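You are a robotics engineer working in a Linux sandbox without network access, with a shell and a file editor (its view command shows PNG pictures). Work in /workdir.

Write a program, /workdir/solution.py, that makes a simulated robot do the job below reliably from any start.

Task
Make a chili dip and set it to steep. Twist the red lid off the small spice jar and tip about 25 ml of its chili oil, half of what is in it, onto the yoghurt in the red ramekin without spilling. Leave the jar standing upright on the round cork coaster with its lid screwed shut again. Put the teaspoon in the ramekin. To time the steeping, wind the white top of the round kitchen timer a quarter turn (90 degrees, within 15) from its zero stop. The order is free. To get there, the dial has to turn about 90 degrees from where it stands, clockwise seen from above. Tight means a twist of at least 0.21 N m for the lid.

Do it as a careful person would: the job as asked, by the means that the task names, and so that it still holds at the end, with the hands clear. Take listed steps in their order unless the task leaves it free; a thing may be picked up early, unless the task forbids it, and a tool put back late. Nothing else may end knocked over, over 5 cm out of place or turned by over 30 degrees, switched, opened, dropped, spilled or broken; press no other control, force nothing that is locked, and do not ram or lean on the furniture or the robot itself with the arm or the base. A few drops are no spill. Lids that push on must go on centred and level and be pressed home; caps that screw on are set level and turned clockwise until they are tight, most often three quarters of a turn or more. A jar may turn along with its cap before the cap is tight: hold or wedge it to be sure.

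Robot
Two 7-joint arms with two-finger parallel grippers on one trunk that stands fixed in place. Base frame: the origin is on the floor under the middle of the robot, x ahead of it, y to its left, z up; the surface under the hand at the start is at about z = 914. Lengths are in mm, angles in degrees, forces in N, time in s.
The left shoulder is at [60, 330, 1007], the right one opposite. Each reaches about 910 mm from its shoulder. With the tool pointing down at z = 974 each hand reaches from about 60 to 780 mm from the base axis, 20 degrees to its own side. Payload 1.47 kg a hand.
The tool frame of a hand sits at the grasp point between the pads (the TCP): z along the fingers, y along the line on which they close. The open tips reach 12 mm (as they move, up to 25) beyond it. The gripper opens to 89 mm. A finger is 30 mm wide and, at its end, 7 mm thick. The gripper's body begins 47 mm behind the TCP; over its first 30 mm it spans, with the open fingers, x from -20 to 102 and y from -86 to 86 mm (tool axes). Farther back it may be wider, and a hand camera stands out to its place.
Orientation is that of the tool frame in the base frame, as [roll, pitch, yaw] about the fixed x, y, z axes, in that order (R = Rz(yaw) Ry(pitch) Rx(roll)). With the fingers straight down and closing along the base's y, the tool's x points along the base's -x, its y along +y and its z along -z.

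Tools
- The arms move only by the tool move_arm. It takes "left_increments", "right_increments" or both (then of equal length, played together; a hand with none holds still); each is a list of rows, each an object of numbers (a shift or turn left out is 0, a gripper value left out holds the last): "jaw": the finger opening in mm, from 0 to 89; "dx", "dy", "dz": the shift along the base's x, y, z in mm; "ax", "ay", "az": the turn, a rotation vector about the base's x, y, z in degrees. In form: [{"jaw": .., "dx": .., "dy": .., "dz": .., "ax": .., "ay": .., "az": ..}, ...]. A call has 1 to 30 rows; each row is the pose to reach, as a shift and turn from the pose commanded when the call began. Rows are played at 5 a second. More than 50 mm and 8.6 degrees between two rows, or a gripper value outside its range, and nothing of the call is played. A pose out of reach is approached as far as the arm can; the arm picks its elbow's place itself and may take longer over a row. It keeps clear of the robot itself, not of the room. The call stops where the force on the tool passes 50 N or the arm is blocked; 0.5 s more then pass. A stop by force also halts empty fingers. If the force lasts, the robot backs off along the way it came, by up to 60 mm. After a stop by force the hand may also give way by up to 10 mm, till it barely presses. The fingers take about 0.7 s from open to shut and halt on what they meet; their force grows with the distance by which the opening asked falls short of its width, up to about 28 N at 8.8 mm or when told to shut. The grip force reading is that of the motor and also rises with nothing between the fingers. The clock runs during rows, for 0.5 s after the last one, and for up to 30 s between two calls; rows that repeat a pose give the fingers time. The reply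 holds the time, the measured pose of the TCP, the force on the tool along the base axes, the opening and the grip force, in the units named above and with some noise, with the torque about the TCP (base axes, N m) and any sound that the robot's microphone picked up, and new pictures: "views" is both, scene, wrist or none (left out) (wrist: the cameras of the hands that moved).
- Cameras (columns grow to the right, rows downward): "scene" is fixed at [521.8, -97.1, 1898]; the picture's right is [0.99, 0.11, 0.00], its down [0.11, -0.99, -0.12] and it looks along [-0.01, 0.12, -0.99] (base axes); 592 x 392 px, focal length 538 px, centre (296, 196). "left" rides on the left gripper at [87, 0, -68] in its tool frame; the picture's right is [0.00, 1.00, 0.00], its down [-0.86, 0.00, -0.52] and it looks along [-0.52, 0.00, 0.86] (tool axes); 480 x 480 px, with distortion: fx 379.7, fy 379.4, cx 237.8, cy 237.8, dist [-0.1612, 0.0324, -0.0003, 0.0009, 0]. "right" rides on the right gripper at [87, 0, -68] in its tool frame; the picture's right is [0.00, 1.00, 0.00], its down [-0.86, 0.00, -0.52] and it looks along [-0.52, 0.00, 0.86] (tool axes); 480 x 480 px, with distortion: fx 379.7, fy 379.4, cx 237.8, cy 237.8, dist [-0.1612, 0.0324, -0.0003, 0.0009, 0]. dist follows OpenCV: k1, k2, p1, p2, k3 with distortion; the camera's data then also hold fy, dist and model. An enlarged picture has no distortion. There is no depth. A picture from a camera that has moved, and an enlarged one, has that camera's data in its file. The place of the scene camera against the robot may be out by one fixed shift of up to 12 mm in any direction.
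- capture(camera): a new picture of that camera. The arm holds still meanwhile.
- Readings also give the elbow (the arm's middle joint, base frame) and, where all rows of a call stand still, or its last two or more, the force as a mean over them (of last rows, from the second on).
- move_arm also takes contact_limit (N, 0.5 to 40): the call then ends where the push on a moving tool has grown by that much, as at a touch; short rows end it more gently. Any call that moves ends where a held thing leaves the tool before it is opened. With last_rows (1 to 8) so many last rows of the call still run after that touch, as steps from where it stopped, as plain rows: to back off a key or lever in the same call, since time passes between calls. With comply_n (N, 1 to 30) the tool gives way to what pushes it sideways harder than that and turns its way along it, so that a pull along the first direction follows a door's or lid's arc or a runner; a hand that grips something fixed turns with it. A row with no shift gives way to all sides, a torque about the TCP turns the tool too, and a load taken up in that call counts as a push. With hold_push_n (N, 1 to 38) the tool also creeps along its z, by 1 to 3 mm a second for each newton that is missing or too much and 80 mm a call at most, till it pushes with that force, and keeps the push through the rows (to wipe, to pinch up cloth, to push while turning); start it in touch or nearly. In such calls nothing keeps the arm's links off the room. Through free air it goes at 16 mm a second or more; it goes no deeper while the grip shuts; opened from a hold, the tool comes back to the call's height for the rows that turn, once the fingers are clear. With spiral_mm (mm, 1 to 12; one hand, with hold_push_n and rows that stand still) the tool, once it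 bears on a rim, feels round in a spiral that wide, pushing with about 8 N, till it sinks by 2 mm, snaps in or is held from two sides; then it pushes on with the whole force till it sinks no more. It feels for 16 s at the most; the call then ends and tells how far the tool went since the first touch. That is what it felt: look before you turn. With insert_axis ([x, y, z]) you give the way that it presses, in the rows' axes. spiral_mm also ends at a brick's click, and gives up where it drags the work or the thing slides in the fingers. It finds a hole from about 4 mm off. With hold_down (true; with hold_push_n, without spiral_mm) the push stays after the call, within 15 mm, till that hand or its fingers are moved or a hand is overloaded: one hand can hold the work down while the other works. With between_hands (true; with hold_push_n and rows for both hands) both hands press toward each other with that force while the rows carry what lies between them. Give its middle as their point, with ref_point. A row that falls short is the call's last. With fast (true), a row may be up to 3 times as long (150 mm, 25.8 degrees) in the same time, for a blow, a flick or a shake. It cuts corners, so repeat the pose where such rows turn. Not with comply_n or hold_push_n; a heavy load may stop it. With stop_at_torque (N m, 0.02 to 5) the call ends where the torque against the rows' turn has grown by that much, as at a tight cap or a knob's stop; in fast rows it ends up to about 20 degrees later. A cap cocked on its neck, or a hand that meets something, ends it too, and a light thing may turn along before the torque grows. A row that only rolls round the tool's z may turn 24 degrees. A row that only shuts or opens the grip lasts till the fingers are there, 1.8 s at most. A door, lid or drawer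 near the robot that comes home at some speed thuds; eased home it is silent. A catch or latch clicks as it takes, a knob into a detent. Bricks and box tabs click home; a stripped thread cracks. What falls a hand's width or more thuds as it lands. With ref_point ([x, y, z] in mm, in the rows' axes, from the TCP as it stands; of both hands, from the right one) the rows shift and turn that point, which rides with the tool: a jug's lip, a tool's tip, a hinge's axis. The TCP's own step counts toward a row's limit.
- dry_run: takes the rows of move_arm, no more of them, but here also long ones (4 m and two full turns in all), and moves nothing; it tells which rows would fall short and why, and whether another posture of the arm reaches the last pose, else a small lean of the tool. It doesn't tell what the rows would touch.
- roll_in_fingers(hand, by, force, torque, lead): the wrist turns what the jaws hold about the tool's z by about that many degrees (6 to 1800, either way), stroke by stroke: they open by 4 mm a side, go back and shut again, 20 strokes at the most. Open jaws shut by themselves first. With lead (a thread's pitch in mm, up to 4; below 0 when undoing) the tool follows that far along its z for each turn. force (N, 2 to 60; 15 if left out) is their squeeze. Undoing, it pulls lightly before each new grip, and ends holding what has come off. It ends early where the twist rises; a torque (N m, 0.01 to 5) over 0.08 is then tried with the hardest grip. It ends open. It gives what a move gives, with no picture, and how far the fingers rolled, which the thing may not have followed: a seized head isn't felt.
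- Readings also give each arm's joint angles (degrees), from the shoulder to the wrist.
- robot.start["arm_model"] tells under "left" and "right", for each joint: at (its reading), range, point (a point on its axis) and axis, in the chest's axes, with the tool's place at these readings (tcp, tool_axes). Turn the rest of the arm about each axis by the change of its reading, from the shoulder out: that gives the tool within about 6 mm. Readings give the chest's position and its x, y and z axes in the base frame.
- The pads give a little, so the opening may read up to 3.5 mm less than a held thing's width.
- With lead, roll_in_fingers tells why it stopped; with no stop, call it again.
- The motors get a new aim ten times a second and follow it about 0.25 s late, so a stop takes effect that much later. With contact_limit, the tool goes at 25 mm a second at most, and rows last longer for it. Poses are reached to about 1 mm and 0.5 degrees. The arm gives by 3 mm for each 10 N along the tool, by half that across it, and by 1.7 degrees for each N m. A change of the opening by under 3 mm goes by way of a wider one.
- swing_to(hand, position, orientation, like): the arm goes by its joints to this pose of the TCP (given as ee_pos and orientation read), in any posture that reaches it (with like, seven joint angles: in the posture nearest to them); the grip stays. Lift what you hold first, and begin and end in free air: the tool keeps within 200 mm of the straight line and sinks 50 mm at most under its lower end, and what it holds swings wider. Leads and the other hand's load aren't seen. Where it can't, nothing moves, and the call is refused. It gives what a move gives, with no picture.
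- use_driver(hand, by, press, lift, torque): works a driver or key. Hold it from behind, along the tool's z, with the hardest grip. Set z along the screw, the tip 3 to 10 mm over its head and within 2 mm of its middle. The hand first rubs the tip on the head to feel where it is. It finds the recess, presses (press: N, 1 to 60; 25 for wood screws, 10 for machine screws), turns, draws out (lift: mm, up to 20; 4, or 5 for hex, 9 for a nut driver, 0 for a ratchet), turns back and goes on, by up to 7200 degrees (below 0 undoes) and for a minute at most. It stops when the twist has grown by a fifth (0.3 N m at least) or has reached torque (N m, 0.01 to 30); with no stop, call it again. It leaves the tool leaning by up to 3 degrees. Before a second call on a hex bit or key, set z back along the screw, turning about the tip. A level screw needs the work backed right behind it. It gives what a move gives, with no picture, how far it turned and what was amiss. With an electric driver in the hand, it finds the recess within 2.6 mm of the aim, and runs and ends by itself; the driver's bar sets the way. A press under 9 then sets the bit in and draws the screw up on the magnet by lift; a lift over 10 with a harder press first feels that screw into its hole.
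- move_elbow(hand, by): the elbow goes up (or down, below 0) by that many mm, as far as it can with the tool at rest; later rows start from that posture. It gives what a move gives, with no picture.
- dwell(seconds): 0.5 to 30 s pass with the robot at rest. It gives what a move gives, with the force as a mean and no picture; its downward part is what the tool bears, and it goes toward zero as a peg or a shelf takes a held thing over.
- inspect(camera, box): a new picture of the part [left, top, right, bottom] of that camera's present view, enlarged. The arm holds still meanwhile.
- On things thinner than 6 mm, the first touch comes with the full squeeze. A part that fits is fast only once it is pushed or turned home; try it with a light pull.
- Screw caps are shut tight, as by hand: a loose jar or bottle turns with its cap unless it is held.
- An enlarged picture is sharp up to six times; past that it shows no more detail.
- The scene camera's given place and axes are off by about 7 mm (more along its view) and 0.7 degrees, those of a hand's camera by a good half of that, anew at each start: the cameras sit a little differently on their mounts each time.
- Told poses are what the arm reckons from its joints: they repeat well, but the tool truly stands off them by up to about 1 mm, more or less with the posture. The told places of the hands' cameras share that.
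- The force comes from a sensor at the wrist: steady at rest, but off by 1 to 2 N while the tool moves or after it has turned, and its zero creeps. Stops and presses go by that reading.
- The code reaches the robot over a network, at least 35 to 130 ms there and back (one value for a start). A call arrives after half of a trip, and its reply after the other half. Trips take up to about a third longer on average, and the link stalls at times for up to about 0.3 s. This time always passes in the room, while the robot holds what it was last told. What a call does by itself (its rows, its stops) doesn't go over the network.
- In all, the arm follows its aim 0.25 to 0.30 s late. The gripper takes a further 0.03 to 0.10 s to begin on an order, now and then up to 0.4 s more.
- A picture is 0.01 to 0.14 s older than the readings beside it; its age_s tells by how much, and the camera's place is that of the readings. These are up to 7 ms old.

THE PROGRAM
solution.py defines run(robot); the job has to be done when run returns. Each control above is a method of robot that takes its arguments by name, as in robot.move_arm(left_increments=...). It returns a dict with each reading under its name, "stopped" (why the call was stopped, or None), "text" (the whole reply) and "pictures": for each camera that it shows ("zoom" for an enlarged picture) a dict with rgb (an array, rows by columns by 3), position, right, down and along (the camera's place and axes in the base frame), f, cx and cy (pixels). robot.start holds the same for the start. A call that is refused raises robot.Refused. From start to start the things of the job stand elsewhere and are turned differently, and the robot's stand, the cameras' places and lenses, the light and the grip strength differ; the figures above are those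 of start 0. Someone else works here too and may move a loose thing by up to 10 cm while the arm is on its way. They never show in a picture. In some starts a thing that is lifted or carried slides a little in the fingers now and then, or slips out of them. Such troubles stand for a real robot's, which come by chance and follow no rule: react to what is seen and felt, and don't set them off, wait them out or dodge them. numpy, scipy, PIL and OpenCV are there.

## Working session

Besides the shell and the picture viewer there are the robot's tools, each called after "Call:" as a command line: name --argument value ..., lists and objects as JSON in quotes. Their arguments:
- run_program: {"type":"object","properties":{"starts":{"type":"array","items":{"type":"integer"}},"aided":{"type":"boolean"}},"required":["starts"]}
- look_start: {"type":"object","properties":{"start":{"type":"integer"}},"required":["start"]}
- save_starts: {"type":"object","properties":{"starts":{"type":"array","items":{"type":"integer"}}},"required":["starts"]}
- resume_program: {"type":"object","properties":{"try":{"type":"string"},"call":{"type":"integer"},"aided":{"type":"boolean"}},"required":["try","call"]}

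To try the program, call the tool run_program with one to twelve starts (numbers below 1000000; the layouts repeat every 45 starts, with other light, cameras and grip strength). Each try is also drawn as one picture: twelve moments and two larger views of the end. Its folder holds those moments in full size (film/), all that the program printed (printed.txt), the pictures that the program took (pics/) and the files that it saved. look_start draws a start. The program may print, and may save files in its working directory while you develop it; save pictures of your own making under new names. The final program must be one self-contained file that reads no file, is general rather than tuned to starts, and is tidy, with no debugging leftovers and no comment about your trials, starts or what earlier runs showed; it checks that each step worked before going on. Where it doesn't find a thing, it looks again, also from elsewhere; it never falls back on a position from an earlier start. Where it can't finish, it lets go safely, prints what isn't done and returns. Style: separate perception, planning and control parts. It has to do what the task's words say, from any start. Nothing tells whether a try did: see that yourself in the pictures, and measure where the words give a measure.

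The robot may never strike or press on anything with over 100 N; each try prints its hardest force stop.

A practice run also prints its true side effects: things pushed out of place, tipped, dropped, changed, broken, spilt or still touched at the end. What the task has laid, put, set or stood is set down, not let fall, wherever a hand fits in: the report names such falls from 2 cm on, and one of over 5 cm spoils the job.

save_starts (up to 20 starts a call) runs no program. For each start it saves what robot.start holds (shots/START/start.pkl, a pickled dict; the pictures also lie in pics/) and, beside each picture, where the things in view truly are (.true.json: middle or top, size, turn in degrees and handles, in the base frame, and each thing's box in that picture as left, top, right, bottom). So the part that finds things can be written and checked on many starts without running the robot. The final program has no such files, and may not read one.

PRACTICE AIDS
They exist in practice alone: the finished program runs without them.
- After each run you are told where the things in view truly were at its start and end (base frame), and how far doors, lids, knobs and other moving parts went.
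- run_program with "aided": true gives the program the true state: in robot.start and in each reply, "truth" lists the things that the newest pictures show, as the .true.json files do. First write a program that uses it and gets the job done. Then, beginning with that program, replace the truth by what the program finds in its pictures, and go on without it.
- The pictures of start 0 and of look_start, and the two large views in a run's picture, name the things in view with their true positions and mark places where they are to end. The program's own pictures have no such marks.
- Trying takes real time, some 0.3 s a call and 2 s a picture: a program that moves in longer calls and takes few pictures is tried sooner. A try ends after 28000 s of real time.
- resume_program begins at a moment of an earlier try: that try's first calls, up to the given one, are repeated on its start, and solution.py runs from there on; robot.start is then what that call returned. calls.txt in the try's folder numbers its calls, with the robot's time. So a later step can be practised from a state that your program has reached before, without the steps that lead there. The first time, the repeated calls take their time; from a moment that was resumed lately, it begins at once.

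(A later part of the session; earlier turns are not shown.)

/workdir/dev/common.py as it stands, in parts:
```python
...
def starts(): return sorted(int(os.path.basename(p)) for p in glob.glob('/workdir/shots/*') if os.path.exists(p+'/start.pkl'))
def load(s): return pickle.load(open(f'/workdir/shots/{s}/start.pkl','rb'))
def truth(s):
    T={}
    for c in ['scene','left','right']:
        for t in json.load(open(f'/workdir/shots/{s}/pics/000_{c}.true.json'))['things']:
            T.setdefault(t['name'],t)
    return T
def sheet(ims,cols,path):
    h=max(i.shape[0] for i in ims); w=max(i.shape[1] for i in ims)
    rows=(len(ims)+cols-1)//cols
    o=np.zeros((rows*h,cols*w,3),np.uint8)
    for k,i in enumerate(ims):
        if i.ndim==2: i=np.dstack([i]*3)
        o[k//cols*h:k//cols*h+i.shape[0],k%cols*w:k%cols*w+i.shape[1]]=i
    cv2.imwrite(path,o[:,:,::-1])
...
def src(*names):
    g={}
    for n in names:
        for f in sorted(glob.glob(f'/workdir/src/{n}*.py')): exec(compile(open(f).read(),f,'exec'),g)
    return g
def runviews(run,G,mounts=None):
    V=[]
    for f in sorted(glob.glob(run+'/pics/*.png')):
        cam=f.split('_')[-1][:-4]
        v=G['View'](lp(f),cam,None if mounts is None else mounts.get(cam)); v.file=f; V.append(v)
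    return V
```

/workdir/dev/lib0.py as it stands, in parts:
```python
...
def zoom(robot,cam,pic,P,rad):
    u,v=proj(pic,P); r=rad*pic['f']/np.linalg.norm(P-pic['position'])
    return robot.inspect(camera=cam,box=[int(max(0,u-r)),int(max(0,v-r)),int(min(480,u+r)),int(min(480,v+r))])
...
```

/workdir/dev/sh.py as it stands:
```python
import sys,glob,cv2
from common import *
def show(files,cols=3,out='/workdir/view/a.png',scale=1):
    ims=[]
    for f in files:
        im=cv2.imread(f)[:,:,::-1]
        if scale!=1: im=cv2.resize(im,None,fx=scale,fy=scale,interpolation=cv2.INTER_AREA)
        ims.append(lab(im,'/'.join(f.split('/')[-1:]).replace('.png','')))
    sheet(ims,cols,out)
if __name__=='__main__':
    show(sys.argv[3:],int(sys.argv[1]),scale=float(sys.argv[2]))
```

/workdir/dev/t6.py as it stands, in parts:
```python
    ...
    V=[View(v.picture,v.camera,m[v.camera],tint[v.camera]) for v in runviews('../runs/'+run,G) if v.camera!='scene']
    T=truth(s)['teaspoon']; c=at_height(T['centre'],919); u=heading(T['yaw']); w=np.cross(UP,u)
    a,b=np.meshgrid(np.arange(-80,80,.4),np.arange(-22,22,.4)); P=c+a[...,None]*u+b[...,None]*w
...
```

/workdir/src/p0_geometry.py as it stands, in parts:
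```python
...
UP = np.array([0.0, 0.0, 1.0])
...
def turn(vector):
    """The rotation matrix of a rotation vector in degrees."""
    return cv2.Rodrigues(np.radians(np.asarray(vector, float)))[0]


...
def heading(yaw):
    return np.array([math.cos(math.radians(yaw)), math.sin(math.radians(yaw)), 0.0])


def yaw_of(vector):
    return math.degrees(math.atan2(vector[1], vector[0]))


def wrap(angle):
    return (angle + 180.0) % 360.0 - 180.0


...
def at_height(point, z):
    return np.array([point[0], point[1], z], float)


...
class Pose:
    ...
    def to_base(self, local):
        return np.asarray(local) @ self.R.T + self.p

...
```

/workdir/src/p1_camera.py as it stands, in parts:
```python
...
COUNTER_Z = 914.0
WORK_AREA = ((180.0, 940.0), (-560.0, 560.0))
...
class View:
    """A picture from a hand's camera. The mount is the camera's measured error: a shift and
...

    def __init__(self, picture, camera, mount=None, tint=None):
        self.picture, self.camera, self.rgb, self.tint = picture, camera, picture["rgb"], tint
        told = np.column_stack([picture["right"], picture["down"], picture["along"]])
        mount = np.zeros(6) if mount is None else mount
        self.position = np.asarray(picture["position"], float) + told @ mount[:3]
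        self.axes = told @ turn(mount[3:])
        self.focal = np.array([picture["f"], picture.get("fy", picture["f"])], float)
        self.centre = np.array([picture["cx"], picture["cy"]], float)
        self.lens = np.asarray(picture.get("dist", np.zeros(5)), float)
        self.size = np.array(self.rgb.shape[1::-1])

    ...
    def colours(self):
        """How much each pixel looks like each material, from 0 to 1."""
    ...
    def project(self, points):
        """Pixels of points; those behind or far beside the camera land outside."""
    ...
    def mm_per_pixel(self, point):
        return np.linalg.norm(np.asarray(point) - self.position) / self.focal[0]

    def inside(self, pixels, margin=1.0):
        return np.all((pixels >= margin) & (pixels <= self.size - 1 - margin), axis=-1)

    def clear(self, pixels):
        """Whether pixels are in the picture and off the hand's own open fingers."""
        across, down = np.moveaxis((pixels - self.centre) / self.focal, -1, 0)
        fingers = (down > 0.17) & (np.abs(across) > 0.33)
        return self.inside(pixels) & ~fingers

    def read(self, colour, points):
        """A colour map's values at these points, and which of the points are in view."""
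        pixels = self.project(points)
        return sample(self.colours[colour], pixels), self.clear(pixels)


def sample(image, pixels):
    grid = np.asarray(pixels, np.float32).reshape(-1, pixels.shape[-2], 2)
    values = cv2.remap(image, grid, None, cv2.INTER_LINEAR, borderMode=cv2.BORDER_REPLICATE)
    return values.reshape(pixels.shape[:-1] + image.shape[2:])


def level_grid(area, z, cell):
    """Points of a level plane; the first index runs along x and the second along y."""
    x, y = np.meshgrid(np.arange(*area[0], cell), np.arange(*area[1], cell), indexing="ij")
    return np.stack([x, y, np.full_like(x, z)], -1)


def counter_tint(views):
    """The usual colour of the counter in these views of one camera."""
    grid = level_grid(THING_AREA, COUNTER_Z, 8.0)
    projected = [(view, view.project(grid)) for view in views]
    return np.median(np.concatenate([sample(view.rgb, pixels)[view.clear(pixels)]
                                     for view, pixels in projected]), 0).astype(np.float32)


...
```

View /workdir/view/a.png

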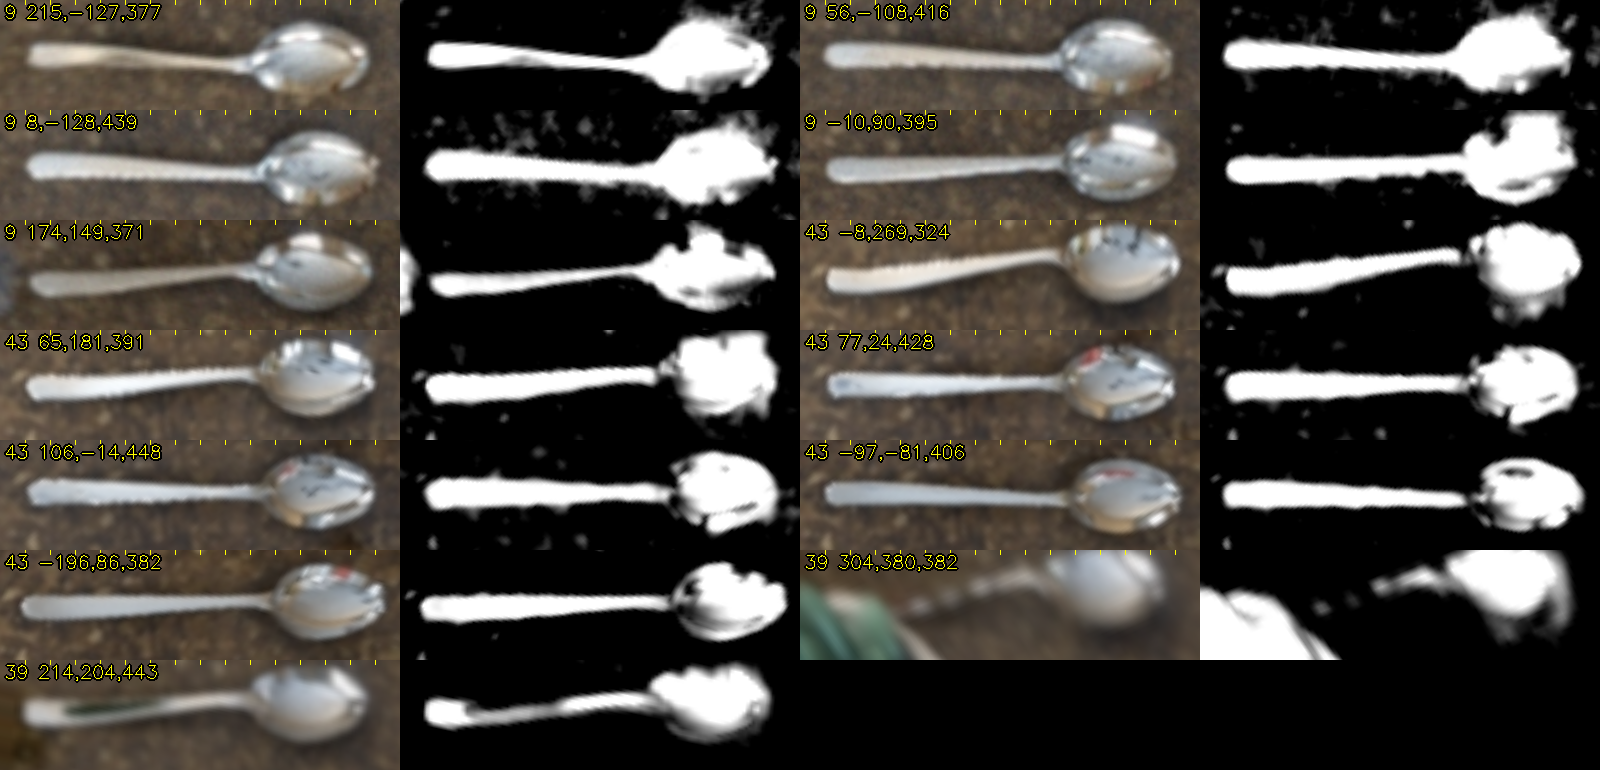

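View /workdir/view/b.png

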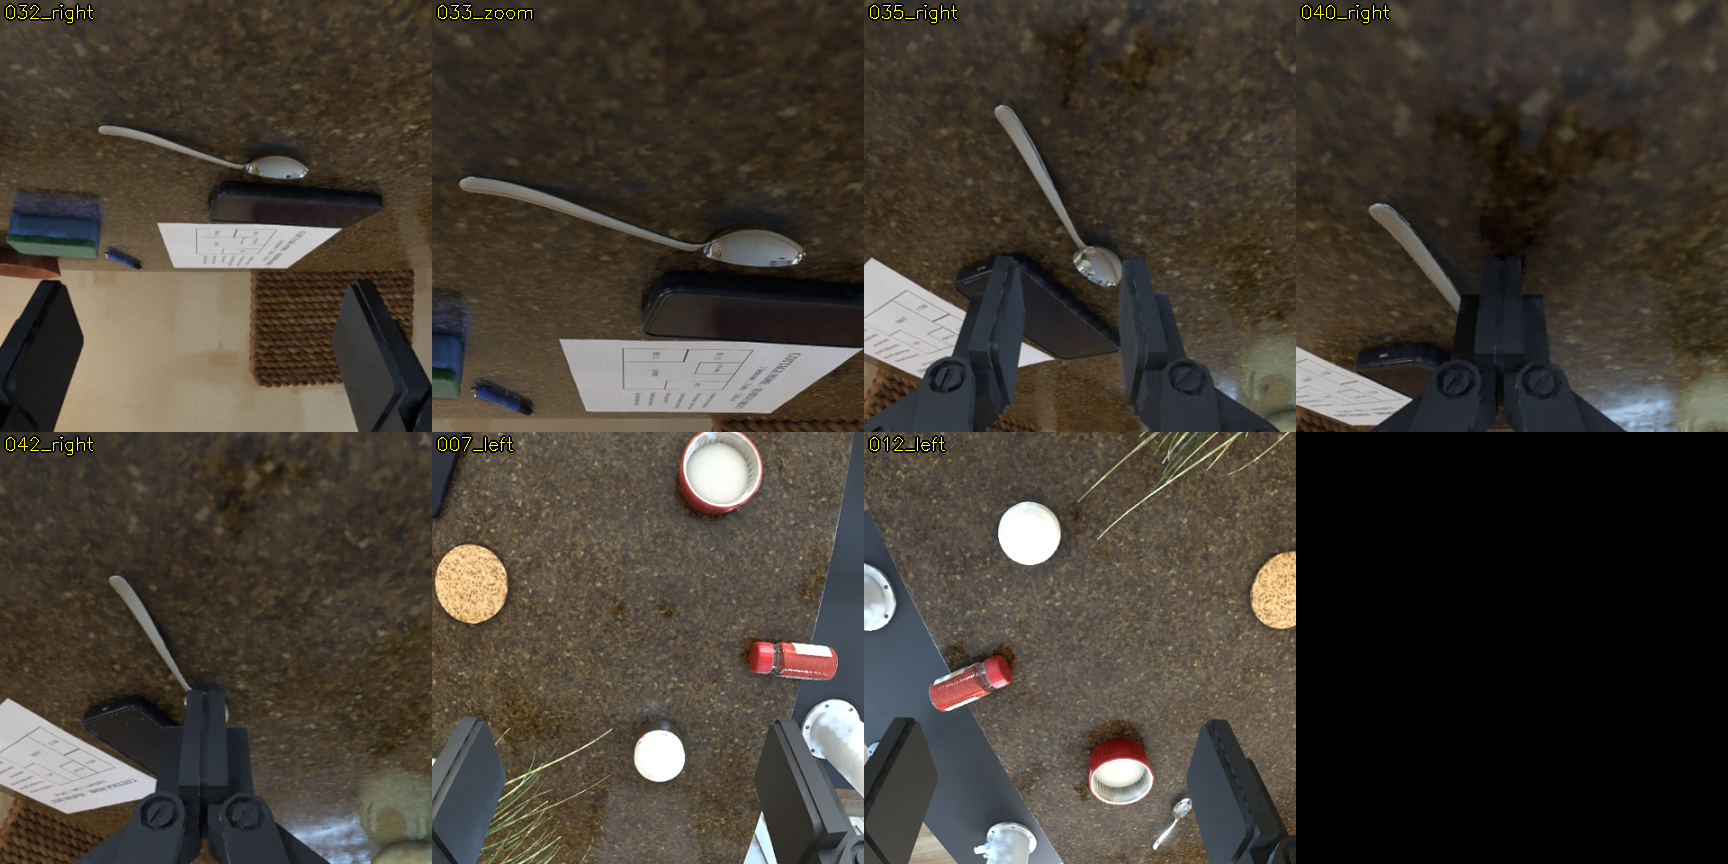

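```bash
cd /workdir; cat > src/p2_things.py <<'E'


# ======================================================================================
# Perception: the things of the job
# ======================================================================================

JAR_RADIUS, JAR_LIP, JAR_TOP = 21.5, 100.0, 103.0
LID_RADIUS, LID_MIDDLE, NECK_RADIUS = 19.5, 94.0, 16.5
RAMEKIN_RADIUS, RAMEKIN_INSIDE, RAMEKIN_TOP = 45.0, 37.5, 46.0
TIMER_RADIUS, DIAL_FOOT, TIMER_TOP = 31.0, 34.0, 62.0
COASTER_RADIUS, COASTER_TOP = 50.0, 6.0
JAR_RINGS = ((3, JAR_RADIUS), (72, JAR_RADIUS), (JAR_TOP - 0.5, LID_RADIUS))
# Along the spoon from its middle toward the bowl: place, half width, height.
SPOON_PROFILE = np.array([(-70, 2, 2), (-66, 5.2, 2), (-45, 5, 3.5), (-20, 3.8, 7.5),
                          (0, 2.7, 11), (18, 2.5, 13), (25, 5, 12), (34, 12, 11),
                          (46, 14.5, 11), (58, 12.5, 11), (66, 8, 11), (70, 2, 11)], float)
NEAR_SIDE, FAR_SIDE = (-45, -15, 15, 45), (100, 140, 180, 220, 260)
FLANKS, ALL_ROUND = (90, 270), (0, 60, 120, 180, 240, 300)


@dataclass(frozen=True, eq=False)
class Patch:
    """Spots on or beside a thing that show a colour, or that do not."""
    colour: str
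    shown: bool
    spots: np.ndarray


@dataclass(frozen=True, eq=False)
class Thing:
    """A thing's looks. Its frame lies on what it rests on; the x of a round thing faces the
    camera. outline(view, pose) gives the line, in that frame, where its colour ends."""
    name: str
    is_round: bool
    patches: tuple
    colour: str
    outline: object
    reaches: tuple = (7.0, 4.0, 2.0)


def around(radii, heights, bearings):
    return np.array([radius * heading(bearing) + height * UP
                     for radius in radii for height in heights for bearing in bearings])


def lattice(*axes):
    return np.array(list(itertools.product(*axes)), float)


def along_spoon(places, widths, beyond=0.0):
    """Spots at these places along the spoon, at shares of its half width and a bit beyond."""
    half, height = (np.interp(places, SPOON_PROFILE[:, 0], SPOON_PROFILE[:, k]) for k in (1, 2))
    return np.concatenate([np.column_stack([places, share * (half + beyond), height])
                           for share in widths])


def resampled(corners, spacing=2.5):
    corners = np.vstack([corners, corners[:1]])
    travelled = np.r_[0, np.cumsum(np.linalg.norm(np.diff(corners, axis=0), axis=1))]
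    stops = np.arange(0, travelled[-1] - spacing / 2, spacing)
    return np.stack([np.interp(stops, travelled, values) for values in corners.T], -1)


def ring_outline(rings, frame=Pose(np.zeros(3), np.eye(3))):
    """The outline of rings (height, radius) round the z of a frame within the thing."""
    points = frame.to_base(np.concatenate(
        [around([radius], [height], range(0, 360, 6)) for height, radius in rings]))

    def outline(view, pose):
        local = (pose.to_base(points) - view.position) @ view.axes
        flat = (1000 * local[:, :2] / np.maximum(local[:, 2:], 1.0)).astype(np.float32)
        return resampled(points[cv2.convexHull(flat, returnPoints=False).ravel()])
    return outline


def spoon_outline(view, pose):
    return resampled(np.vstack([SPOON_PROFILE, SPOON_PROFILE[::-1] * [1, -1, 1]]))


JAR = Thing("jar", True, (
    Patch("red", True, around((5, 14), [JAR_TOP], ALL_ROUND)),
    Patch("red", False, around([26], [JAR_TOP], FAR_SIDE)),
    Patch("jar", True, around([19], (15, 35, 55), (-30, 0, 30))),
    Patch("red", False, around([29], (20, 45, 70, 95), FLANKS))),
    "jar", ring_outline(JAR_RINGS))
LYING_JAR = Thing("jar", False, (
    Patch("red", True, lattice((89, 94, 99), (-12, 0, 12), [JAR_RADIUS + 8])),
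    Patch("jar", True, lattice((8, 18, 24, 30, 45, 62), (-15, 0, 15), [JAR_RADIUS + 5])),
    Patch("red", False, lattice((10, 40, 65, 78, 95), (-31, 31), [JAR_RADIUS])),
    Patch("red", False, lattice((-20, 123), (-10, 10), [JAR_RADIUS])),
    Patch("jar", False, lattice((77, 80), (-19, 0, 19), [JAR_RADIUS + 5]))),
    "jar", ring_outline(JAR_RINGS, Pose(JAR_RADIUS * UP, turn([0, 90, 0]))))
RAMEKIN = Thing("ramekin", True, (
    Patch("white", True, around((36, 39), [RAMEKIN_TOP], FAR_SIDE)),
    Patch("red", False, around((12, 36), [RAMEKIN_TOP], ALL_ROUND)),
    Patch("red", True, around([44], (15, 24, 33), NEAR_SIDE)),
    Patch("white", False, around([50], [RAMEKIN_TOP], ALL_ROUND))),
    "white", ring_outline([(RAMEKIN_TOP, 43.5)]))
TIMER = Thing("timer", True, (
    Patch("white", True, around((8, 22), [TIMER_TOP - 2], ALL_ROUND)),
    Patch("white", False, around([37], [TIMER_TOP - 6], FAR_SIDE)),
    Patch("jar", False, around([37], [DIAL_FOOT - 6], NEAR_SIDE + FLANKS)),
    Patch("white", True, around([27], [TIMER_TOP - 12], NEAR_SIDE + FLANKS))),
    "white", ring_outline([(DIAL_FOOT, TIMER_RADIUS), (53, TIMER_RADIUS), (TIMER_TOP, 24)]))
COASTER = Thing("coaster", True, (
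    Patch("cork", True, around((15, 30), [COASTER_TOP], ALL_ROUND)),
    Patch("cork", True, around([43], [COASTER_TOP], NEAR_SIDE + FAR_SIDE)),
    Patch("cork", False, around([58], [COASTER_TOP], NEAR_SIDE + FAR_SIDE))),
    "cork", ring_outline([(COASTER_TOP - 1, COASTER_RADIUS)]))
SPOON = Thing("teaspoon", False, (
    Patch("steel", True, along_spoon((36, 46, 58), (-0.6, 0, 0.6))),
    Patch("steel", True, along_spoon(np.arange(-62, 20, 9), [0])),
    Patch("steel", False, along_spoon(np.arange(-62, 12, 12), [1], 7)),
    Patch("steel", False, along_spoon(np.arange(-62, 12, 12), [-1], 7)),
    Patch("steel", False, np.vstack([along_spoon((30, 46, 62), (-1, 1), 10),
                                     along_spoon((-78, 79), [0])]))),
    "steel", spoon_outline, (3.5, 2.5, 2.0))


def likeness(thing, view, feet, ahead=None):
    """How well the view shows the thing at each foot, and how much of it is in view."""
    if thing.is_round:
        ahead = (view.position - feet) * [1, 1, 0]
        ahead /= np.maximum(np.linalg.norm(ahead, axis=1, keepdims=True), 1e-6)
    frames = np.stack([ahead, np.cross(UP, ahead), np.broadcast_to(UP, ahead.shape)], 1)
    fit, share = np.ones(len(feet)), np.ones(len(feet))
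    for patch in thing.patches:
        values, seen = view.read(patch.colour, feet[:, None] + patch.spots @ frames)
        agree = values if patch.shown else 1 - values
        fit *= ((agree * seen).sum(1) + 0.1) / (seen.sum(1) + 0.2)
        share = np.minimum(share, seen.mean(1))
    return fit, share


def joint_likeness(thing, views, feet, ahead):
    """The likeness over all views, of which those that show more of the thing count more."""
    total, weights = np.zeros(len(feet)), np.full(len(feet), 0.25)
    for view in views:
        near = view.inside(view.project(feet + thing.patches[0].spots[0, 2] * UP), -60)
        if near.any():
            fit, share = likeness(thing, view, feet[near], ahead[near])
            weight = share ** 2 * (0.3 + fit)
            total[near] += fit * weight
            weights[near] += weight
    return total / weights


def find_edges(view, colour, points, reach):
    """Where a colour ends near each point of an outline: the pixel, the outward direction,
    whether the colour does end there, and whether that can be seen."""
    pixels = view.project(points)
    tangents = np.roll(pixels, -1, 0) - np.roll(pixels, 1, 0)
    normals = tangents[:, ::-1] * [1, -1] / (np.linalg.norm(tangents, axis=1)[:, None] + 1e-9)
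    normals *= np.sign(((pixels - pixels.mean(0)) * normals).sum())
    span = max(2.5, reach / view.mm_per_pixel(points.mean(0)))
    lines = pixels[:, None] + normals[:, None] * np.linspace(-span, span, 16)[:, None]
    values = sample(view.colours[colour], lines)
    inner, outer = values[:, :3].mean(1), values[:, -3:].mean(1)
    seen = view.clear(lines).all(1)
    filled = np.clip((values - outer[:, None]) / np.maximum(inner - outer, 0.1)[:, None], 0, 1)
    edges = pixels + normals * span * (2 * filled.mean(1) - 1)[:, None]
    return edges, normals, seen & (inner - outer > 0.45), seen


def fit_outline(thing, views, placed, slack):
    """Adjust the values that place a thing until its outline lies on its colour's edges.
    placed(values) gives its pose, and slack tells how far from zero each value may be.
    Returns the pose and the share of the outline in view that agrees with it."""
    values, agreed = np.zeros(len(slack)), 0.0
    for reach in thing.reaches:
        pose, sightings, in_view = placed(values), [], 0
        for view in views:
            points = thing.outline(view, pose)
            edges, normals, found, seen = find_edges(view, thing.colour, pose.to_base(points), reach)
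            in_view += seen.sum()
            if found.sum() >= 5:
                scale = view.mm_per_pixel(pose.to_base(points.mean(0)))
                sightings.append((view, points[found], edges[found], normals[found] * scale))
        if not sightings:
            return pose, 0.0

        def gaps(trial):
            moved = placed(trial)
            return np.concatenate([((view.project(moved.to_base(points)) - edges) * normals).sum(1)
                                   for view, points, edges, normals in sightings] + [trial / slack])

        result = least_squares(gaps, values, loss="cauchy", f_scale=reach / 3, x_scale=slack,
                               max_nfev=12)
        values = result.x
        agreed = (np.abs(result.fun[:-len(slack)]) < 1.5).sum() / max(in_view, 30)
    return placed(values), agreed


def guesses_for(thing, views, area, floor):
    """Feet and headings at which the thing's first patch would fall on its colour."""
    first, cell = thing.patches[0], 4.0
    middle = first.spots.mean(0) * ([0, 0, 1] if thing.is_round else 1)
    size = 2 * round(np.linalg.norm(first.spots - middle, axis=1).max() / cell) + 1
    grid = level_grid(area, floor, cell)
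    filled, counted = np.zeros(grid.shape[:2]), np.full(grid.shape[:2], 0.2)
    for view in views:
        values, seen = view.read(first.colour, grid + middle[2] * UP)
        filled += cv2.blur((values * seen).astype(np.float32), (size, size))
        counted += seen
    filled /= counted
    if thing.is_round:
        feet = grid[filled > 0.15][:30000]
        return feet, np.tile(heading(0), (len(feet), 1))
    apart = filled - cv2.blur(filled, (3 * size,) * 2)
    peaks = (apart >= ndimage.maximum_filter(apart, 5) - 0.06) & (apart > 0.12)
    places = grid[peaks][np.argsort(-apart[peaks])[:400]]
    ahead = np.tile([heading(yaw) for yaw in range(0, 360, 5)], (len(places), 1))
    return np.repeat(places, 72, 0) - middle[0] * ahead, ahead


def find(thing, views, area=THING_AREA, floor=COUNTER_Z):
    """The pose of the thing where the views show it, or None."""
    feet, ahead = guesses_for(thing, views, area, floor)
    scores = joint_likeness(thing, views, feet, ahead)
    best, best_score = None, 0.13
    for _ in range(3):
        if len(scores) == 0 or scores.max() < 0.15:
            break
        foot, yaw = feet[scores.argmax()], yaw_of(ahead[scores.argmax()])
        scores[np.linalg.norm(feet - foot, axis=1) < 25] = 0

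        def placed(values):
            return Pose(foot + at_height(values, 0), turn([0, 0, yaw + values[2:].sum()]))

        useful = [view for view in views
                  if np.prod(likeness(thing, view, foot[None], heading(yaw)[None])) > 0.1]
        pose, agreed = fit_outline(thing, useful, placed, np.full(2 if thing.is_round else 3, 5.0))
        score = agreed * joint_likeness(thing, views, pose.p[None], pose.R.T[:1])[0]
        if score > best_score:
            best, best_score = pose, score
    return best
E
cat > dev/t4.py <<'E'
from common import *
import time,sys
G=src('p0','p1','p2'); globals().update({k:v for k,v in G.items() if not k.startswith('__')})
np.set_printoptions(precision=1,suppress=True,linewidth=200)
names={'jar':'spice jar','ramekin':'ramekin','timer':'kitchen timer','coaster':'coaster','teaspoon':'teaspoon'}
LT={}
for s in starts(): LT.setdefault(s%45,{}).update(truth(s))
def err(th,g,T):
    if g is None: return None
    c=g.to_base([50,0,0]) if th is LYING_JAR else g.p
    return np.r_[(c-T['centre'])[:2],[] if th.is_round else [wrap(yaw_of(g.R[:,0])-(T['yaw'] if th is SPOON else 0))]]
def sc(th,V,g): return None if g is None else round(joint_likeness(th,V,g.p[None],g.R.T[:1])[0],2)
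if __name__=='__main__':
  for run,s in (('013_start9',9),('013_start39',39),('013_start43',43)):
    m,tint=pickle.load(open(f'../runs/{run}/optics.pkl','rb'))
    V=[View(v.picture,v.camera,m[v.camera],tint[v.camera]) for v in runviews('../runs/'+run,G) if v.camera!='scene']
    for th in (JAR,RAMEKIN,TIMER,COASTER,SPOON,LYING_JAR):
        t=time.time(); f=find(th,V); T=LT[s][names[th.name]]
        print(s,th.name,err(th,f,T),round(time.time()-t,1),sc(th,V,f))
        if th.is_round: continue
        o=[]
        for v in V:
            g=find(th,[v])
            if g is not None: o.append(f"{err(th,g,T)}/{sc(th,[v],g)}")
        print('    ',' '.join(o))
E
cat > dev/t5.py <<'E'
from t4 import *
S={}
for s in starts():
    P=load(s)['pictures']; V=[View(P[c],c) for c in ('left','right')]
    V=[View(v.picture,v.camera,None,counter_tint([v])) for v in V]
    for th in (SPOON,LYING_JAR):
        T=LT[s%45][names[th.name]]
        for v in V:
            g=find(th,[v]); e=err(th,g,T)
            if g is not None: 
                if abs(e).max()>15: print('FP',s,v.camera,th.name,e,sc(th,[v],g))
                else: S.setdefault(th.name,[]).append(sc(th,[v],g))
                if th is LYING_JAR: print(s,e,sc(th,[v],g))
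            elif th is SPOON:
                sh=likeness(th,v,at_height(T['centre'],914)[None],heading(T['yaw'])[None])
                if sh[1][0]>.9: print('miss',s,v.camera,th.name,T['centre'],round(sh[0][0],2))
for k in S: print(k,len(S[k]),100*np.percentile(S[k],[0,5,25,50,100]))
E
cd dev; python3 t4.py; time python3 t5.py
```

```text
9 jar [ 0.4 -0.3] 0.6 0.69
9 ramekin [ 2.2 -0.3] 0.5 0.84
9 timer [1.1 0.5] 0.4 0.8
9 coaster [ 0.7 -0.5] 0.3 0.93
9 teaspoon [ 1.1 -1.4 -0.2] 2.1 0.68
     [ 0.1 -0.9 -0.1]/0.54 [ 0.9 -1.1 -0.2]/0.6 [ 2.8 -1.5 -0.3]/0.57 [ 1.3 -1.  -0.9]/0.54 [ 0.4 -1.8 -0.1]/0.67 [-0.8 -1.6 -0.4]/0.49
9 jar None 0.4 None
     
39 jar [-0.  0.] 0.3 0.73
39 ramekin [ 0.8 -1.5] 0.4 0.76
39 timer [-0.7  0.4] 0.3 0.89
39 coaster [-0.1 -0.6] 0.2 0.81
39 teaspoon [ 2.8  0.1 -1.3] 1.6 0.38
     [-465.4  512.5  178. ]/0.31 [-469.8  693.7   -1.5]/0.49 [ 2.4  0.1 -0.5]/0.47
39 jar None 0.6 None
     
43 jar None 0.3 None
43 ramekin [ 0.2 -0.3] 0.3 0.78
43 timer [-0.9  0. ] 0.3 0.9
43 coaster [-0.4 -0.6] 0.2 0.93
43 teaspoon [ 0.6  0.1 -0.6] 1.6 0.78
     [ 0.8 -0.  -0.8]/0.74 [ 0.8  0.1 -1.1]/0.74 [ 2.1  2.4 -0.3]/0.75 [ 2.2  0.8 -0.5]/0.68 [ 0.4 -0.3 -0.7]/0.63 [-0.8 -0.3 -0.3]/0.58
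43 jar [ 0.2 -0.9  5.1] 1.2 0.55
     [-1.1 -0.4  4.9]/0.58 [ 0.2 -1.6  4.3]/0.35 [ 0.8 -1.7  4.7]/0.35 [0.6 0.2 6. ]/0.29 [-0.2 -0.5  4.6]/0.34
FP 8 right teaspoon [17.9  1.4 -3. ] 0.16
FP 32 right teaspoon [-524.5  386.5 -176.4] 0.27
miss 36 right teaspoon [650.0, -103.0, 921.0] 0.0
miss 38 right teaspoon [457.0, 12.0, 921.0] 0.19
43 [-0.1 -7.1  4.8] 0.6
FP 46 left teaspoon [-184.8  486.8   94. ] 0.25
FP 61 right teaspoon [-368.3  -35.1  -58.4] 0.32
FP 62 left jar [-257.9   12.8  -94. ] 0.7
62 [-257.9   12.8  -94. ] 0.7
88 [-4.7  4.6  5.1] 0.67
133 [-8.1 -8.5  5.9] 0.43
133 [ 2.8 -4.2  3.7] 0.46
178 [-2.7  4.4  6.2] 0.62
teaspoon 81 [23. 28. 50. 56. 75.]
jar 5 [43.  43.6 46.  60.  67. ]
real	0m48.863s
user	0m43.641s
sys	0m6.429s
```

```bash
cd /workdir/dev; cat > t7.py <<'E'
from t4 import *
def draw(v,th,g):
    im=v.rgb.copy()
    if g is not None:
        for p in v.project(g.to_base(th.outline(v,g))): cv2.circle(im,tuple(int(x) for x in p),1,(0,255,0),-1)
    return im
if __name__=='__main__':
  out=[]
  for s,c,th in ((8,'right',SPOON),(32,'right',SPOON),(36,'right',SPOON),(38,'right',SPOON),(46,'left',SPOON),(61,'right',SPOON),(62,'left',LYING_JAR)):
    v=View(load(s)['pictures'][c],c); v=View(v.picture,c,None,counter_tint([v])); g=find(th,[v])
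    out.append(lab(draw(v,th,g),s)); out.append((v.colours[th.colour]*255).astype(np.uint8))
  sheet([cv2.resize(o,None,fx=.8,fy=.8,interpolation=cv2.INTER_AREA) for o in out],4,'../view/a.png')
  print(truth(62)['spice jar'],truth(17)['spice jar'])
E
python3 t7.py
```

```text
{'name': 'spice jar', 'centre': [548.0, -52.0, 964.0], 'size': [43.0, 43.0, 100.0], 'yaw': -171.0, 'tilt': 0, 'foot_top_z': [914.0, 1014.0], 'box': [161, 233, 192, 275]} {'name': 'spice jar', 'centre': [548.0, -52.0, 964.0], 'size': [43.0, 43.0, 100.0], 'yaw': -171.0, 'tilt': 0, 'foot_top_z': [914.0, 1014.0], 'box': [226, 225, 247, 253]}
```

View /workdir/view/a.png

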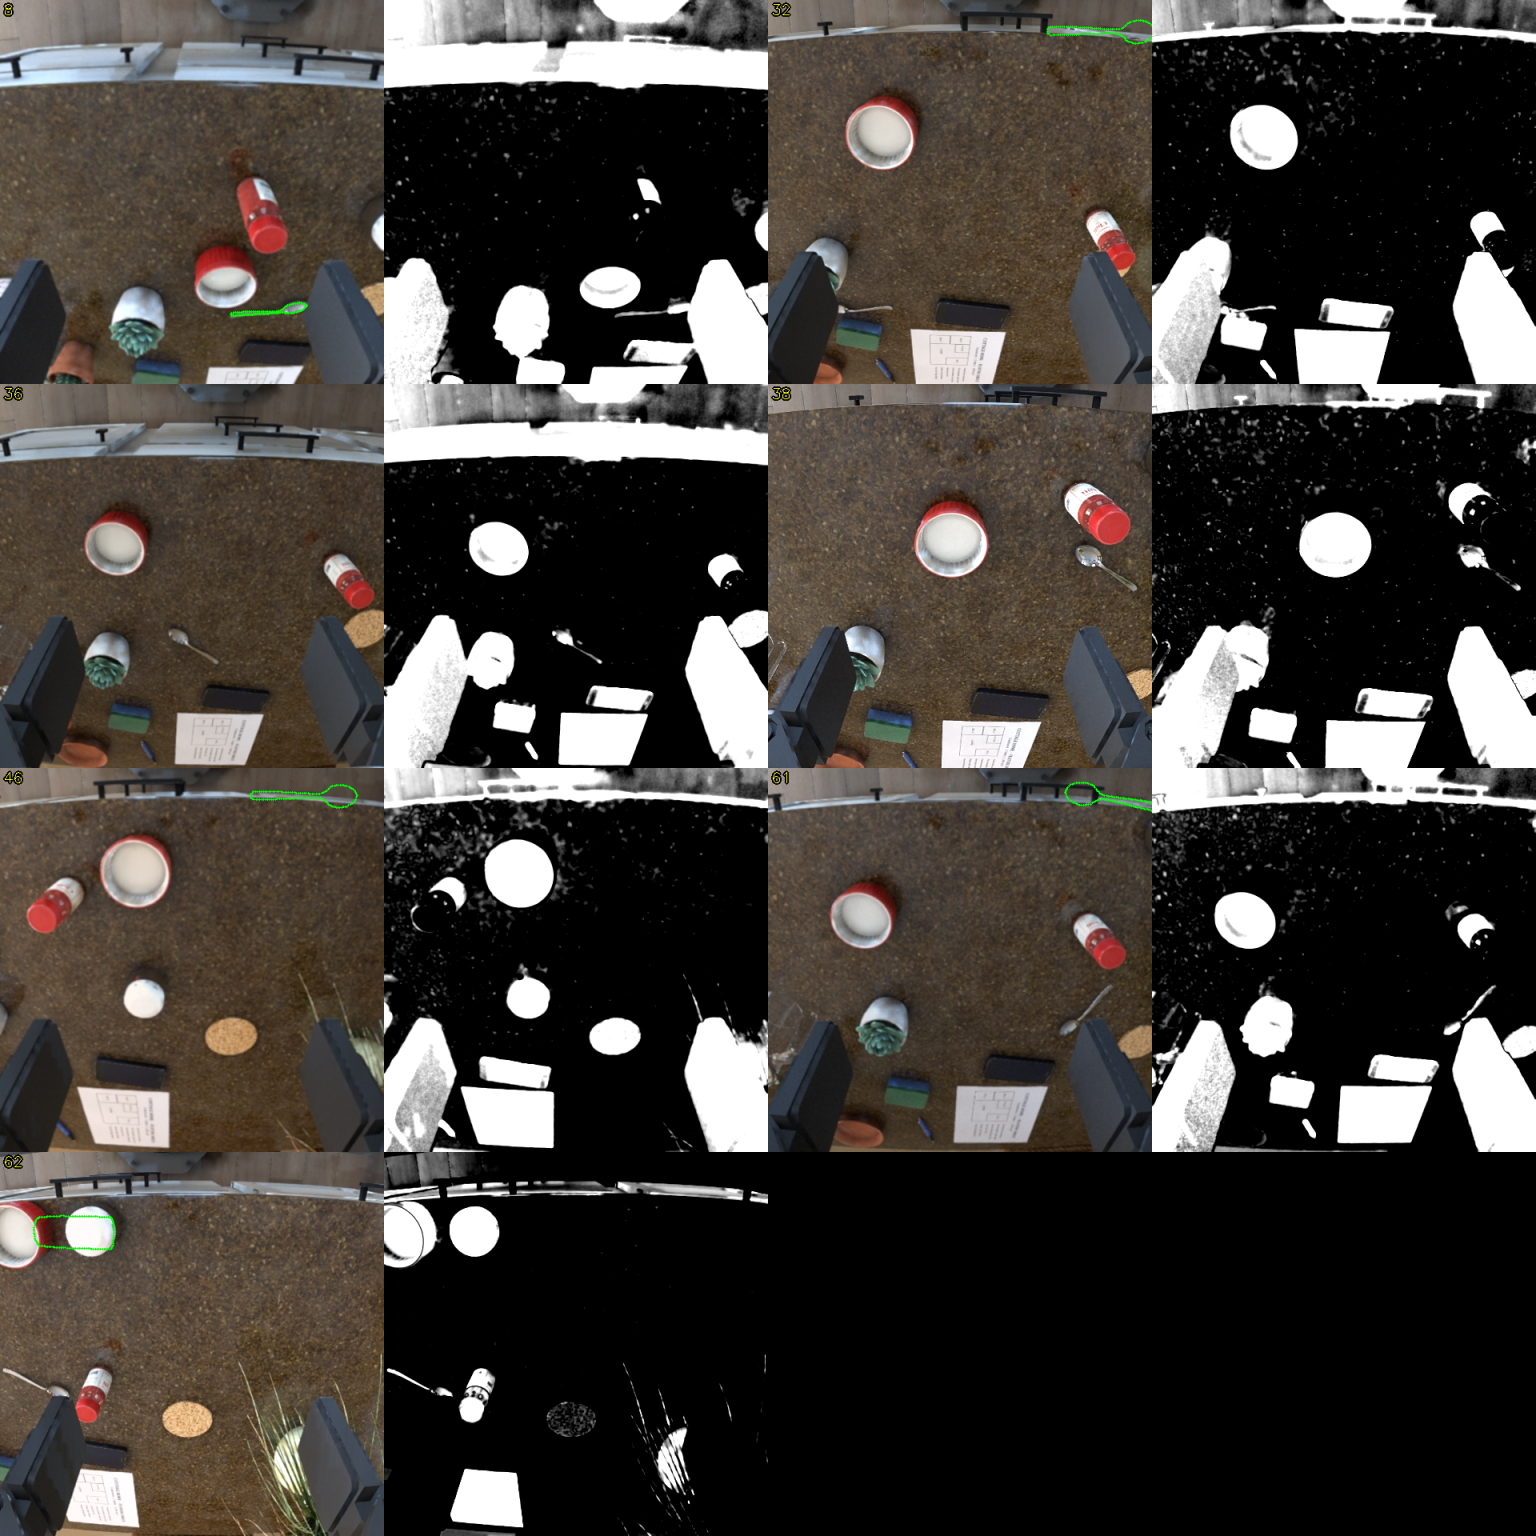

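```bash
cd /workdir/dev; python3 a2.py; cp ../view/a.png ../view/b.png; fs=$(ls ../runs/010_start0/pics/*zoom.png | tail -12); python3 sh.py 4 0.7 $(echo "$fs" | sed -n '1p;4p;8p;12p'); grep -v '^$' ../runs/010_start0/printed.txt | cut -c1-220 | tail -5; cat e6.py | head -40
```

```text
0 [ 424.91 -174.88] 44.45 0.19 931.4
73 [ 425.64 -174.2 ] 43.58 0.19 931.6
75 [ 424.87 -174.81] 44.42 0.17 932.6
77 [ 425.91 -174.1 ] 43.62 0.21 932.8
79 [ 424.67 -174.76] 44.41 0.18 934.4
81 [ 425.96 -174.11] 43.58 0.2 934.8
83 [ 425.72 -173.91] 43.49 0.2 935.6
85 [ 426.12 -174.1 ] 43.68 0.2 934.2
88 [ 425.69 -173.99] 43.55 0.19 937.6
92 [ 425.62 -174.02] 43.53 0.21 940.0
100 [ 425.72 -174.19] 43.65 0.19 942.0
120 [ 426.09 -174.07] 43.69 0.21 941.8
['right_mean force: [0.36, -0.33, -0.43]']
100 99.8
['right_mean force: [0.32, -0.3, -0.33]']
120 119.8
['right_mean force: [0.5, -0.17, -0.41]']
def sh(b,tag,h='left'):
    l=b.last; print(f"{tag:8s} t={l['t']} p={l[h+'_ee_pos']} o={l[h+'_orientation']} F={l[h+'_ft_force']} T={l[h+'_ft_torque']} w={l[h+'_gripper_width']} j7={l[h+'_joint angles'][6]}", [x for x in l['text'].split('\n') if not x.startswith(('t:','left_','right_','chest','left joints','right joints'))], l['stopped'])
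def run(robot):
    b=Bot(robot)
    p,R=b.cmd['left']
    b.go('left',[500,40,1166],R); sh(b,'near')
    b.go('left',[500,40,1145],R,step=1.5,contact_limit=4); sh(b,'touch')
    b.spin('left',240,turn=12,hold_push_n=5,stop_at_torque=0.3); sh(b,'turn')
    b.cmd['left']=b.pose('left')
    for i in range(3):
        b.spin('left',10,turn=5,lead=4); sh(b,'turn%d'%i)
    b.go('left',jaw=50,hold=2); b.spin('left',-120); b.go('left',jaw=0); sh(b,'regrip')
    for i in range(12):
        b.spin('left',5,turn=2.5,lead=4); sh(b,'turn%d'%i); print('    R',b.last['right_ft_torque'],b.last['right_ft_force'])
        if b.last['left_ft_torque'][2]>0.5: break
    r=robot.capture(camera='right');print(b.truth('spice jar',r),b.truth('lid',r))
```

View /workdir/view/b.png

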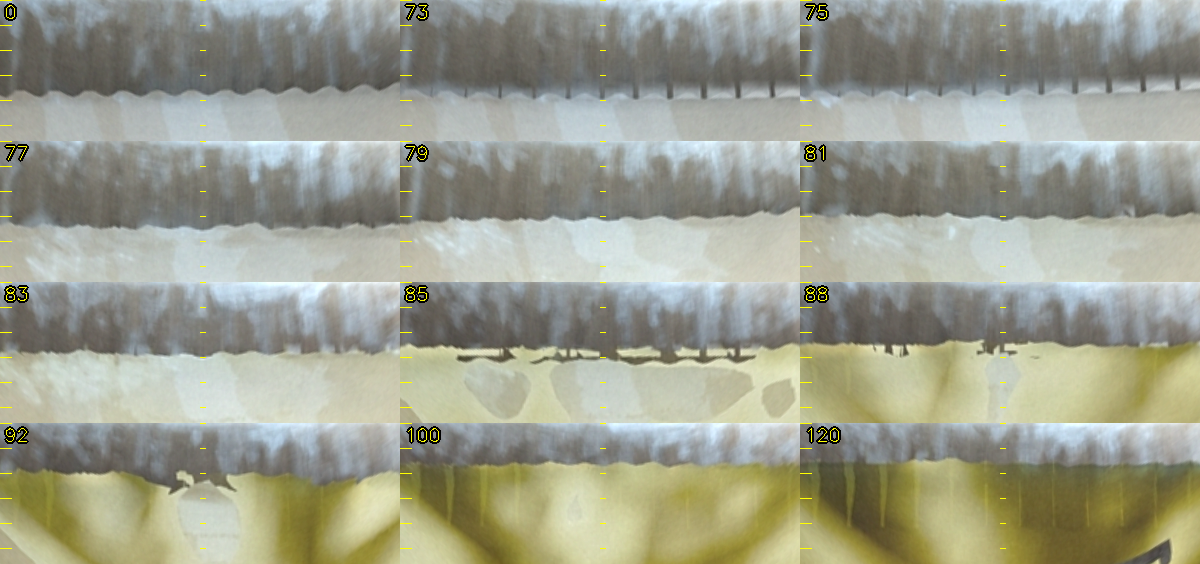

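View /workdir/view/a.png

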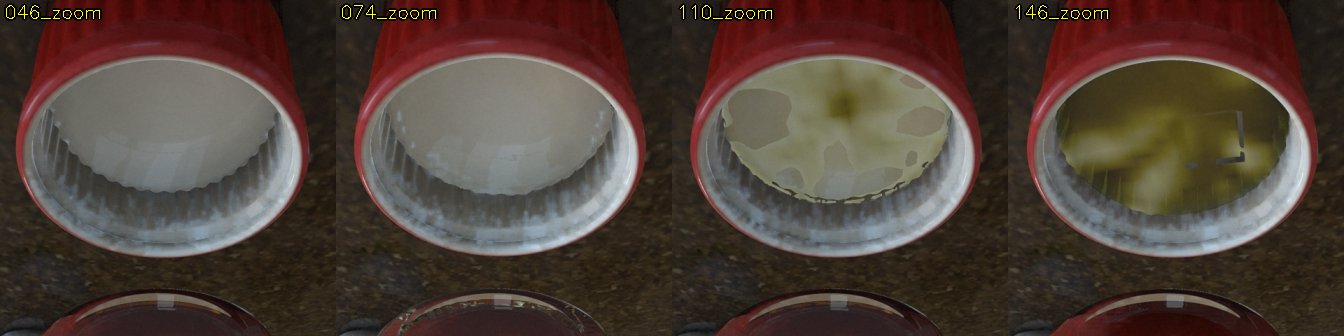

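```bash
cd /workdir; python3 - <<'E'
s=open('src/p1_camera.py').read()
s=s.replace('''    def __init__(self, picture, camera, mount=None, tint=None):
        self.picture, self.camera, self.rgb, self.tint = picture, camera, picture["rgb"], tint
''','''    def __init__(self, picture, camera, mount=None, tint=None, opening=89.0):
        self.picture, self.camera, self.rgb = picture, camera, picture["rgb"]
        self.tint, self.opening = tint, opening
''')
s=s.replace('''        """Whether pixels are in the picture and off the hand's own open fingers."""
        across, down = np.moveaxis((pixels - self.centre) / self.focal, -1, 0)
        fingers = (down > 0.17) & (np.abs(across) > 0.33)
''','''        """Whether pixels are in the picture and off the hand's own fingers."""
        across, down = np.moveaxis((pixels - self.centre) / self.focal, -1, 0)
        tips = np.interp(self.opening, (40, 89), (0.09, 0.17))
        fingers = (down > tips) & (np.abs(across) > self.opening / 270)
''')
open('src/p1_camera.py','w').write(s)
E
cat > src/p3_measure.py <<'E'


# ======================================================================================
# Perception: clutter, oil level and timer scale
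# ======================================================================================

OIL_PER_MM = math.pi * RAMEKIN_INSIDE ** 2 / 1000


def clutter_columns(views, cell=10.0):
    """What stands on the counter, as columns (x, y, radius, top): all that is left when the
    space through which some view sees the bare counter is carved away."""
    grid = level_grid(WORK_AREA, COUNTER_Z, cell)

    def bare(height):
        readings = [view.read("counter", grid + height * UP) for view in views]
        votes = sum((values > 0.8) & seen for values, seen in readings)
        witnesses = sum(seen for _, seen in readings)
        return votes > 0.15 * witnesses, witnesses

    floor, _ = bare(0.0)
    standing = np.cumsum(floor, axis=0) > 3
    tops = np.zeros(grid.shape[:2])
    for height in np.arange(12.0, 170.0, 12.0):
        free, witnesses = bare(height)
        standing &= ~free & (witnesses >= 2)
        tops[standing] = height + 6
    tops = ndimage.grey_opening(tops, 2)
    solid = tops > 20
    return np.column_stack([grid[solid][:, :2], np.full(solid.sum(), 0.7 * cell),
                            COUNTER_Z + tops[solid]])


def wall_strip(view, foot, radius, bearings, heights):
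    """The picture unrolled from an upright cylinder: one row a height, one column a bearing."""
    rim = radius * np.array([heading(bearing) for bearing in bearings])
    pixels = view.project(foot + rim + np.asarray(heights)[:, None, None] * UP)
    return sample(view.rgb.astype(np.float32), pixels)


def fill_height(view, ramekin):
    """How high the contents stand on the ramekin's far wall: below that they are paler and
    more yellow than the shaded wall."""
    heights = np.arange(33.0, 11.0, -0.1)
    bearings = yaw_of(ramekin.p - view.position) + np.arange(-50, 50, 0.5)
    strip = wall_strip(view, ramekin.p, RAMEKIN_INSIDE, bearings, heights)
    paleness = np.log(np.maximum(strip @ np.float32([1, 1, -1]), 0) + 10)
    steps = ndimage.gaussian_filter(paleness, (3, 2), order=(1, 0))
    first = np.argmax(steps > 0.7 * steps.max(0), axis=0)
    return float(np.median(heights[first]))


def index_mark(view, timer):
    """The bearing of the red mark on the timer's base, or None if this view doesn't show it."""
    bearings = yaw_of(view.position - timer.p) + np.arange(-55, 55, 0.5)
    strip = wall_strip(view, timer.p, TIMER_RADIUS, bearings, np.arange(24.0, 32.0, 0.5))
    tones = np.log((strip.mean(0) + 8) / (view.tint + 8))
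    redness = ndimage.gaussian_filter1d(tones[:, 0] - tones[:, 1], 1.5)
    redness -= ndimage.median_filter(redness, 41, mode="nearest")
    return float(bearings[redness.argmax()]) if redness.max() > 0.3 else None


def dial_reading(view, timer, mark, expected):
    """How far the dial stands from its zero. Its numerals lie every 60 degrees, so this is
    the reading nearest to the expected one."""
    bearings = yaw_of(view.position - timer.p) + np.arange(-50, 50, 0.5)
    strip = wall_strip(view, timer.p, TIMER_RADIUS, bearings, np.arange(43.0, 49.0, 0.25))
    light = np.log(strip.mean(2) + 8)
    ink = np.maximum(ndimage.grey_closing(light, (1, 21)) - light - 0.1, 0).mean(0)
    phase = np.angle(ink @ np.exp(6j * np.radians(bearings - mark)), deg=True) / 6
    return expected + (-phase - expected + 30) % 60 - 30
E
cat > dev/t8.py <<'E'
from t4 import *
G=src('p0','p1','p2','p3'); globals().update({k:v for k,v in G.items() if not k.startswith('__')})
np.set_printoptions(precision=2,suppress=True,linewidth=200)
P=load(0)['pictures']; tint={c:counter_tint([View(P[c],c)]) for c in ('left','right')}
fs=sorted(glob.glob('../runs/010_start0/pics/*zoom.png'))[-12:]
print({k:v for k,v in lp(fs[0]).items() if k!='rgb'})
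for f,t in zip(fs,[0,73,75,77,79,81,83,85,88,92,100,120]):
    v=View(lp(f),'right',None,tint['right']); r=find(RAMEKIN,[v])
    print(t,None if r is None else (r.p, round(fill_height(v,r),2)))
out=[]
for f in sorted(glob.glob('../runs/012_start0/pics/0[012]*.png'))[3:11]:
    v=View(lp(f),'left',None,tint['left']); r=find(TIMER,[v])
    if r is None: print(f,None); continue
    m=index_mark(v,r); print(f[-12:],r.p,m,dial_reading(v,r,m or 0,0))
    b=yaw_of(v.position-r.p)+np.arange(-60,60,.3); out.append(wall_strip(v,r.p,31,b,np.arange(56,16,-.2)).astype(np.uint8))
for run,s in (('013_start9',9),('013_start39',39),('013_start43',43)):
    m,tint=pickle.load(open(f'../runs/{run}/optics.pkl','rb'))
    V=[View(v.picture,v.camera,m[v.camera],tint[v.camera]) for v in runviews('../runs/'+run,G) if v.camera!='scene']
    t=time.time(); C=clutter_columns(V); print(len(C),time.time()-t)
    im=np.zeros((76,112),np.uint8)
    for x,y,r,z in C: im[int((930-x)/10),int((550-y)/10)]=(z-914)*1.4
    out.append(cv2.applyColorMap(cv2.resize(im,None,fx=3.5,fy=3.5,interpolation=cv2.INTER_NEAREST),cv2.COLORMAP_JET)[:,:,::-1])
sheet(out,4,'../view/a.png')
E
cd dev; python3 t8.py
```

```text
{'position': array([ 310. , -151.4, 1066.6]), 'right': array([ 0.17,  0.99, -0.  ]), 'down': array([ 0.4 , -0.06,  0.92]), 'along': array([ 0.9 , -0.15, -0.4 ]), 'f': 664.7, 'cx': 245.2, 'cy': 483.3, 'age_s': 0.018}
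0 (array([ 426.4 , -174.04,  914.  ]), 17.2)
73 (array([ 426.12, -174.03,  914.  ]), 17.8)
75 (array([ 426.33, -173.92,  914.  ]), 17.8)
77 (array([ 426.3 , -173.92,  914.  ]), 19.1)
79 (array([ 426.19, -173.94,  914.  ]), 20.1)
81 (array([ 426.42, -173.94,  914.  ]), 21.3)
83 (array([ 426.25, -173.77,  914.  ]), 22.2)
85 (array([ 426.51, -173.91,  914.  ]), 23.25)
88 (array([ 426.06, -173.88,  914.  ]), 24.3)
92 (array([ 426.13, -173.87,  914.  ]), 26.3)
100 (array([ 425.57, -174.05,  914.  ]), 29.2)
120 (array([ 426.38, -173.87,  914.  ]), 28.0)
002_left.png [480.51 195.37 914.  ] -204.97993327741736 -2.9024358237435273
003_zoom.png [481.44 195.7  914.  ] -206.4925809654923 -3.4703719318307193
008_left.png [481.75 194.62 914.  ] None 22.18069695935074
016_left.png [487.94 196.07 914.  ] None -5.904836504338821
020_left.png [486.93 196.16 914.  ] None -7.07303397976338
022_left.png [481.01 194.89 914.  ] None -6.935250545641274
023_zoom.png [481.81 195.16 914.  ] None -6.591121582393626
028_left.png [481.01 194.9  914.  ] None -13.157355529536432
606 0.5925486087799072
606 0.3622872829437256
642 0.33197975158691406
```

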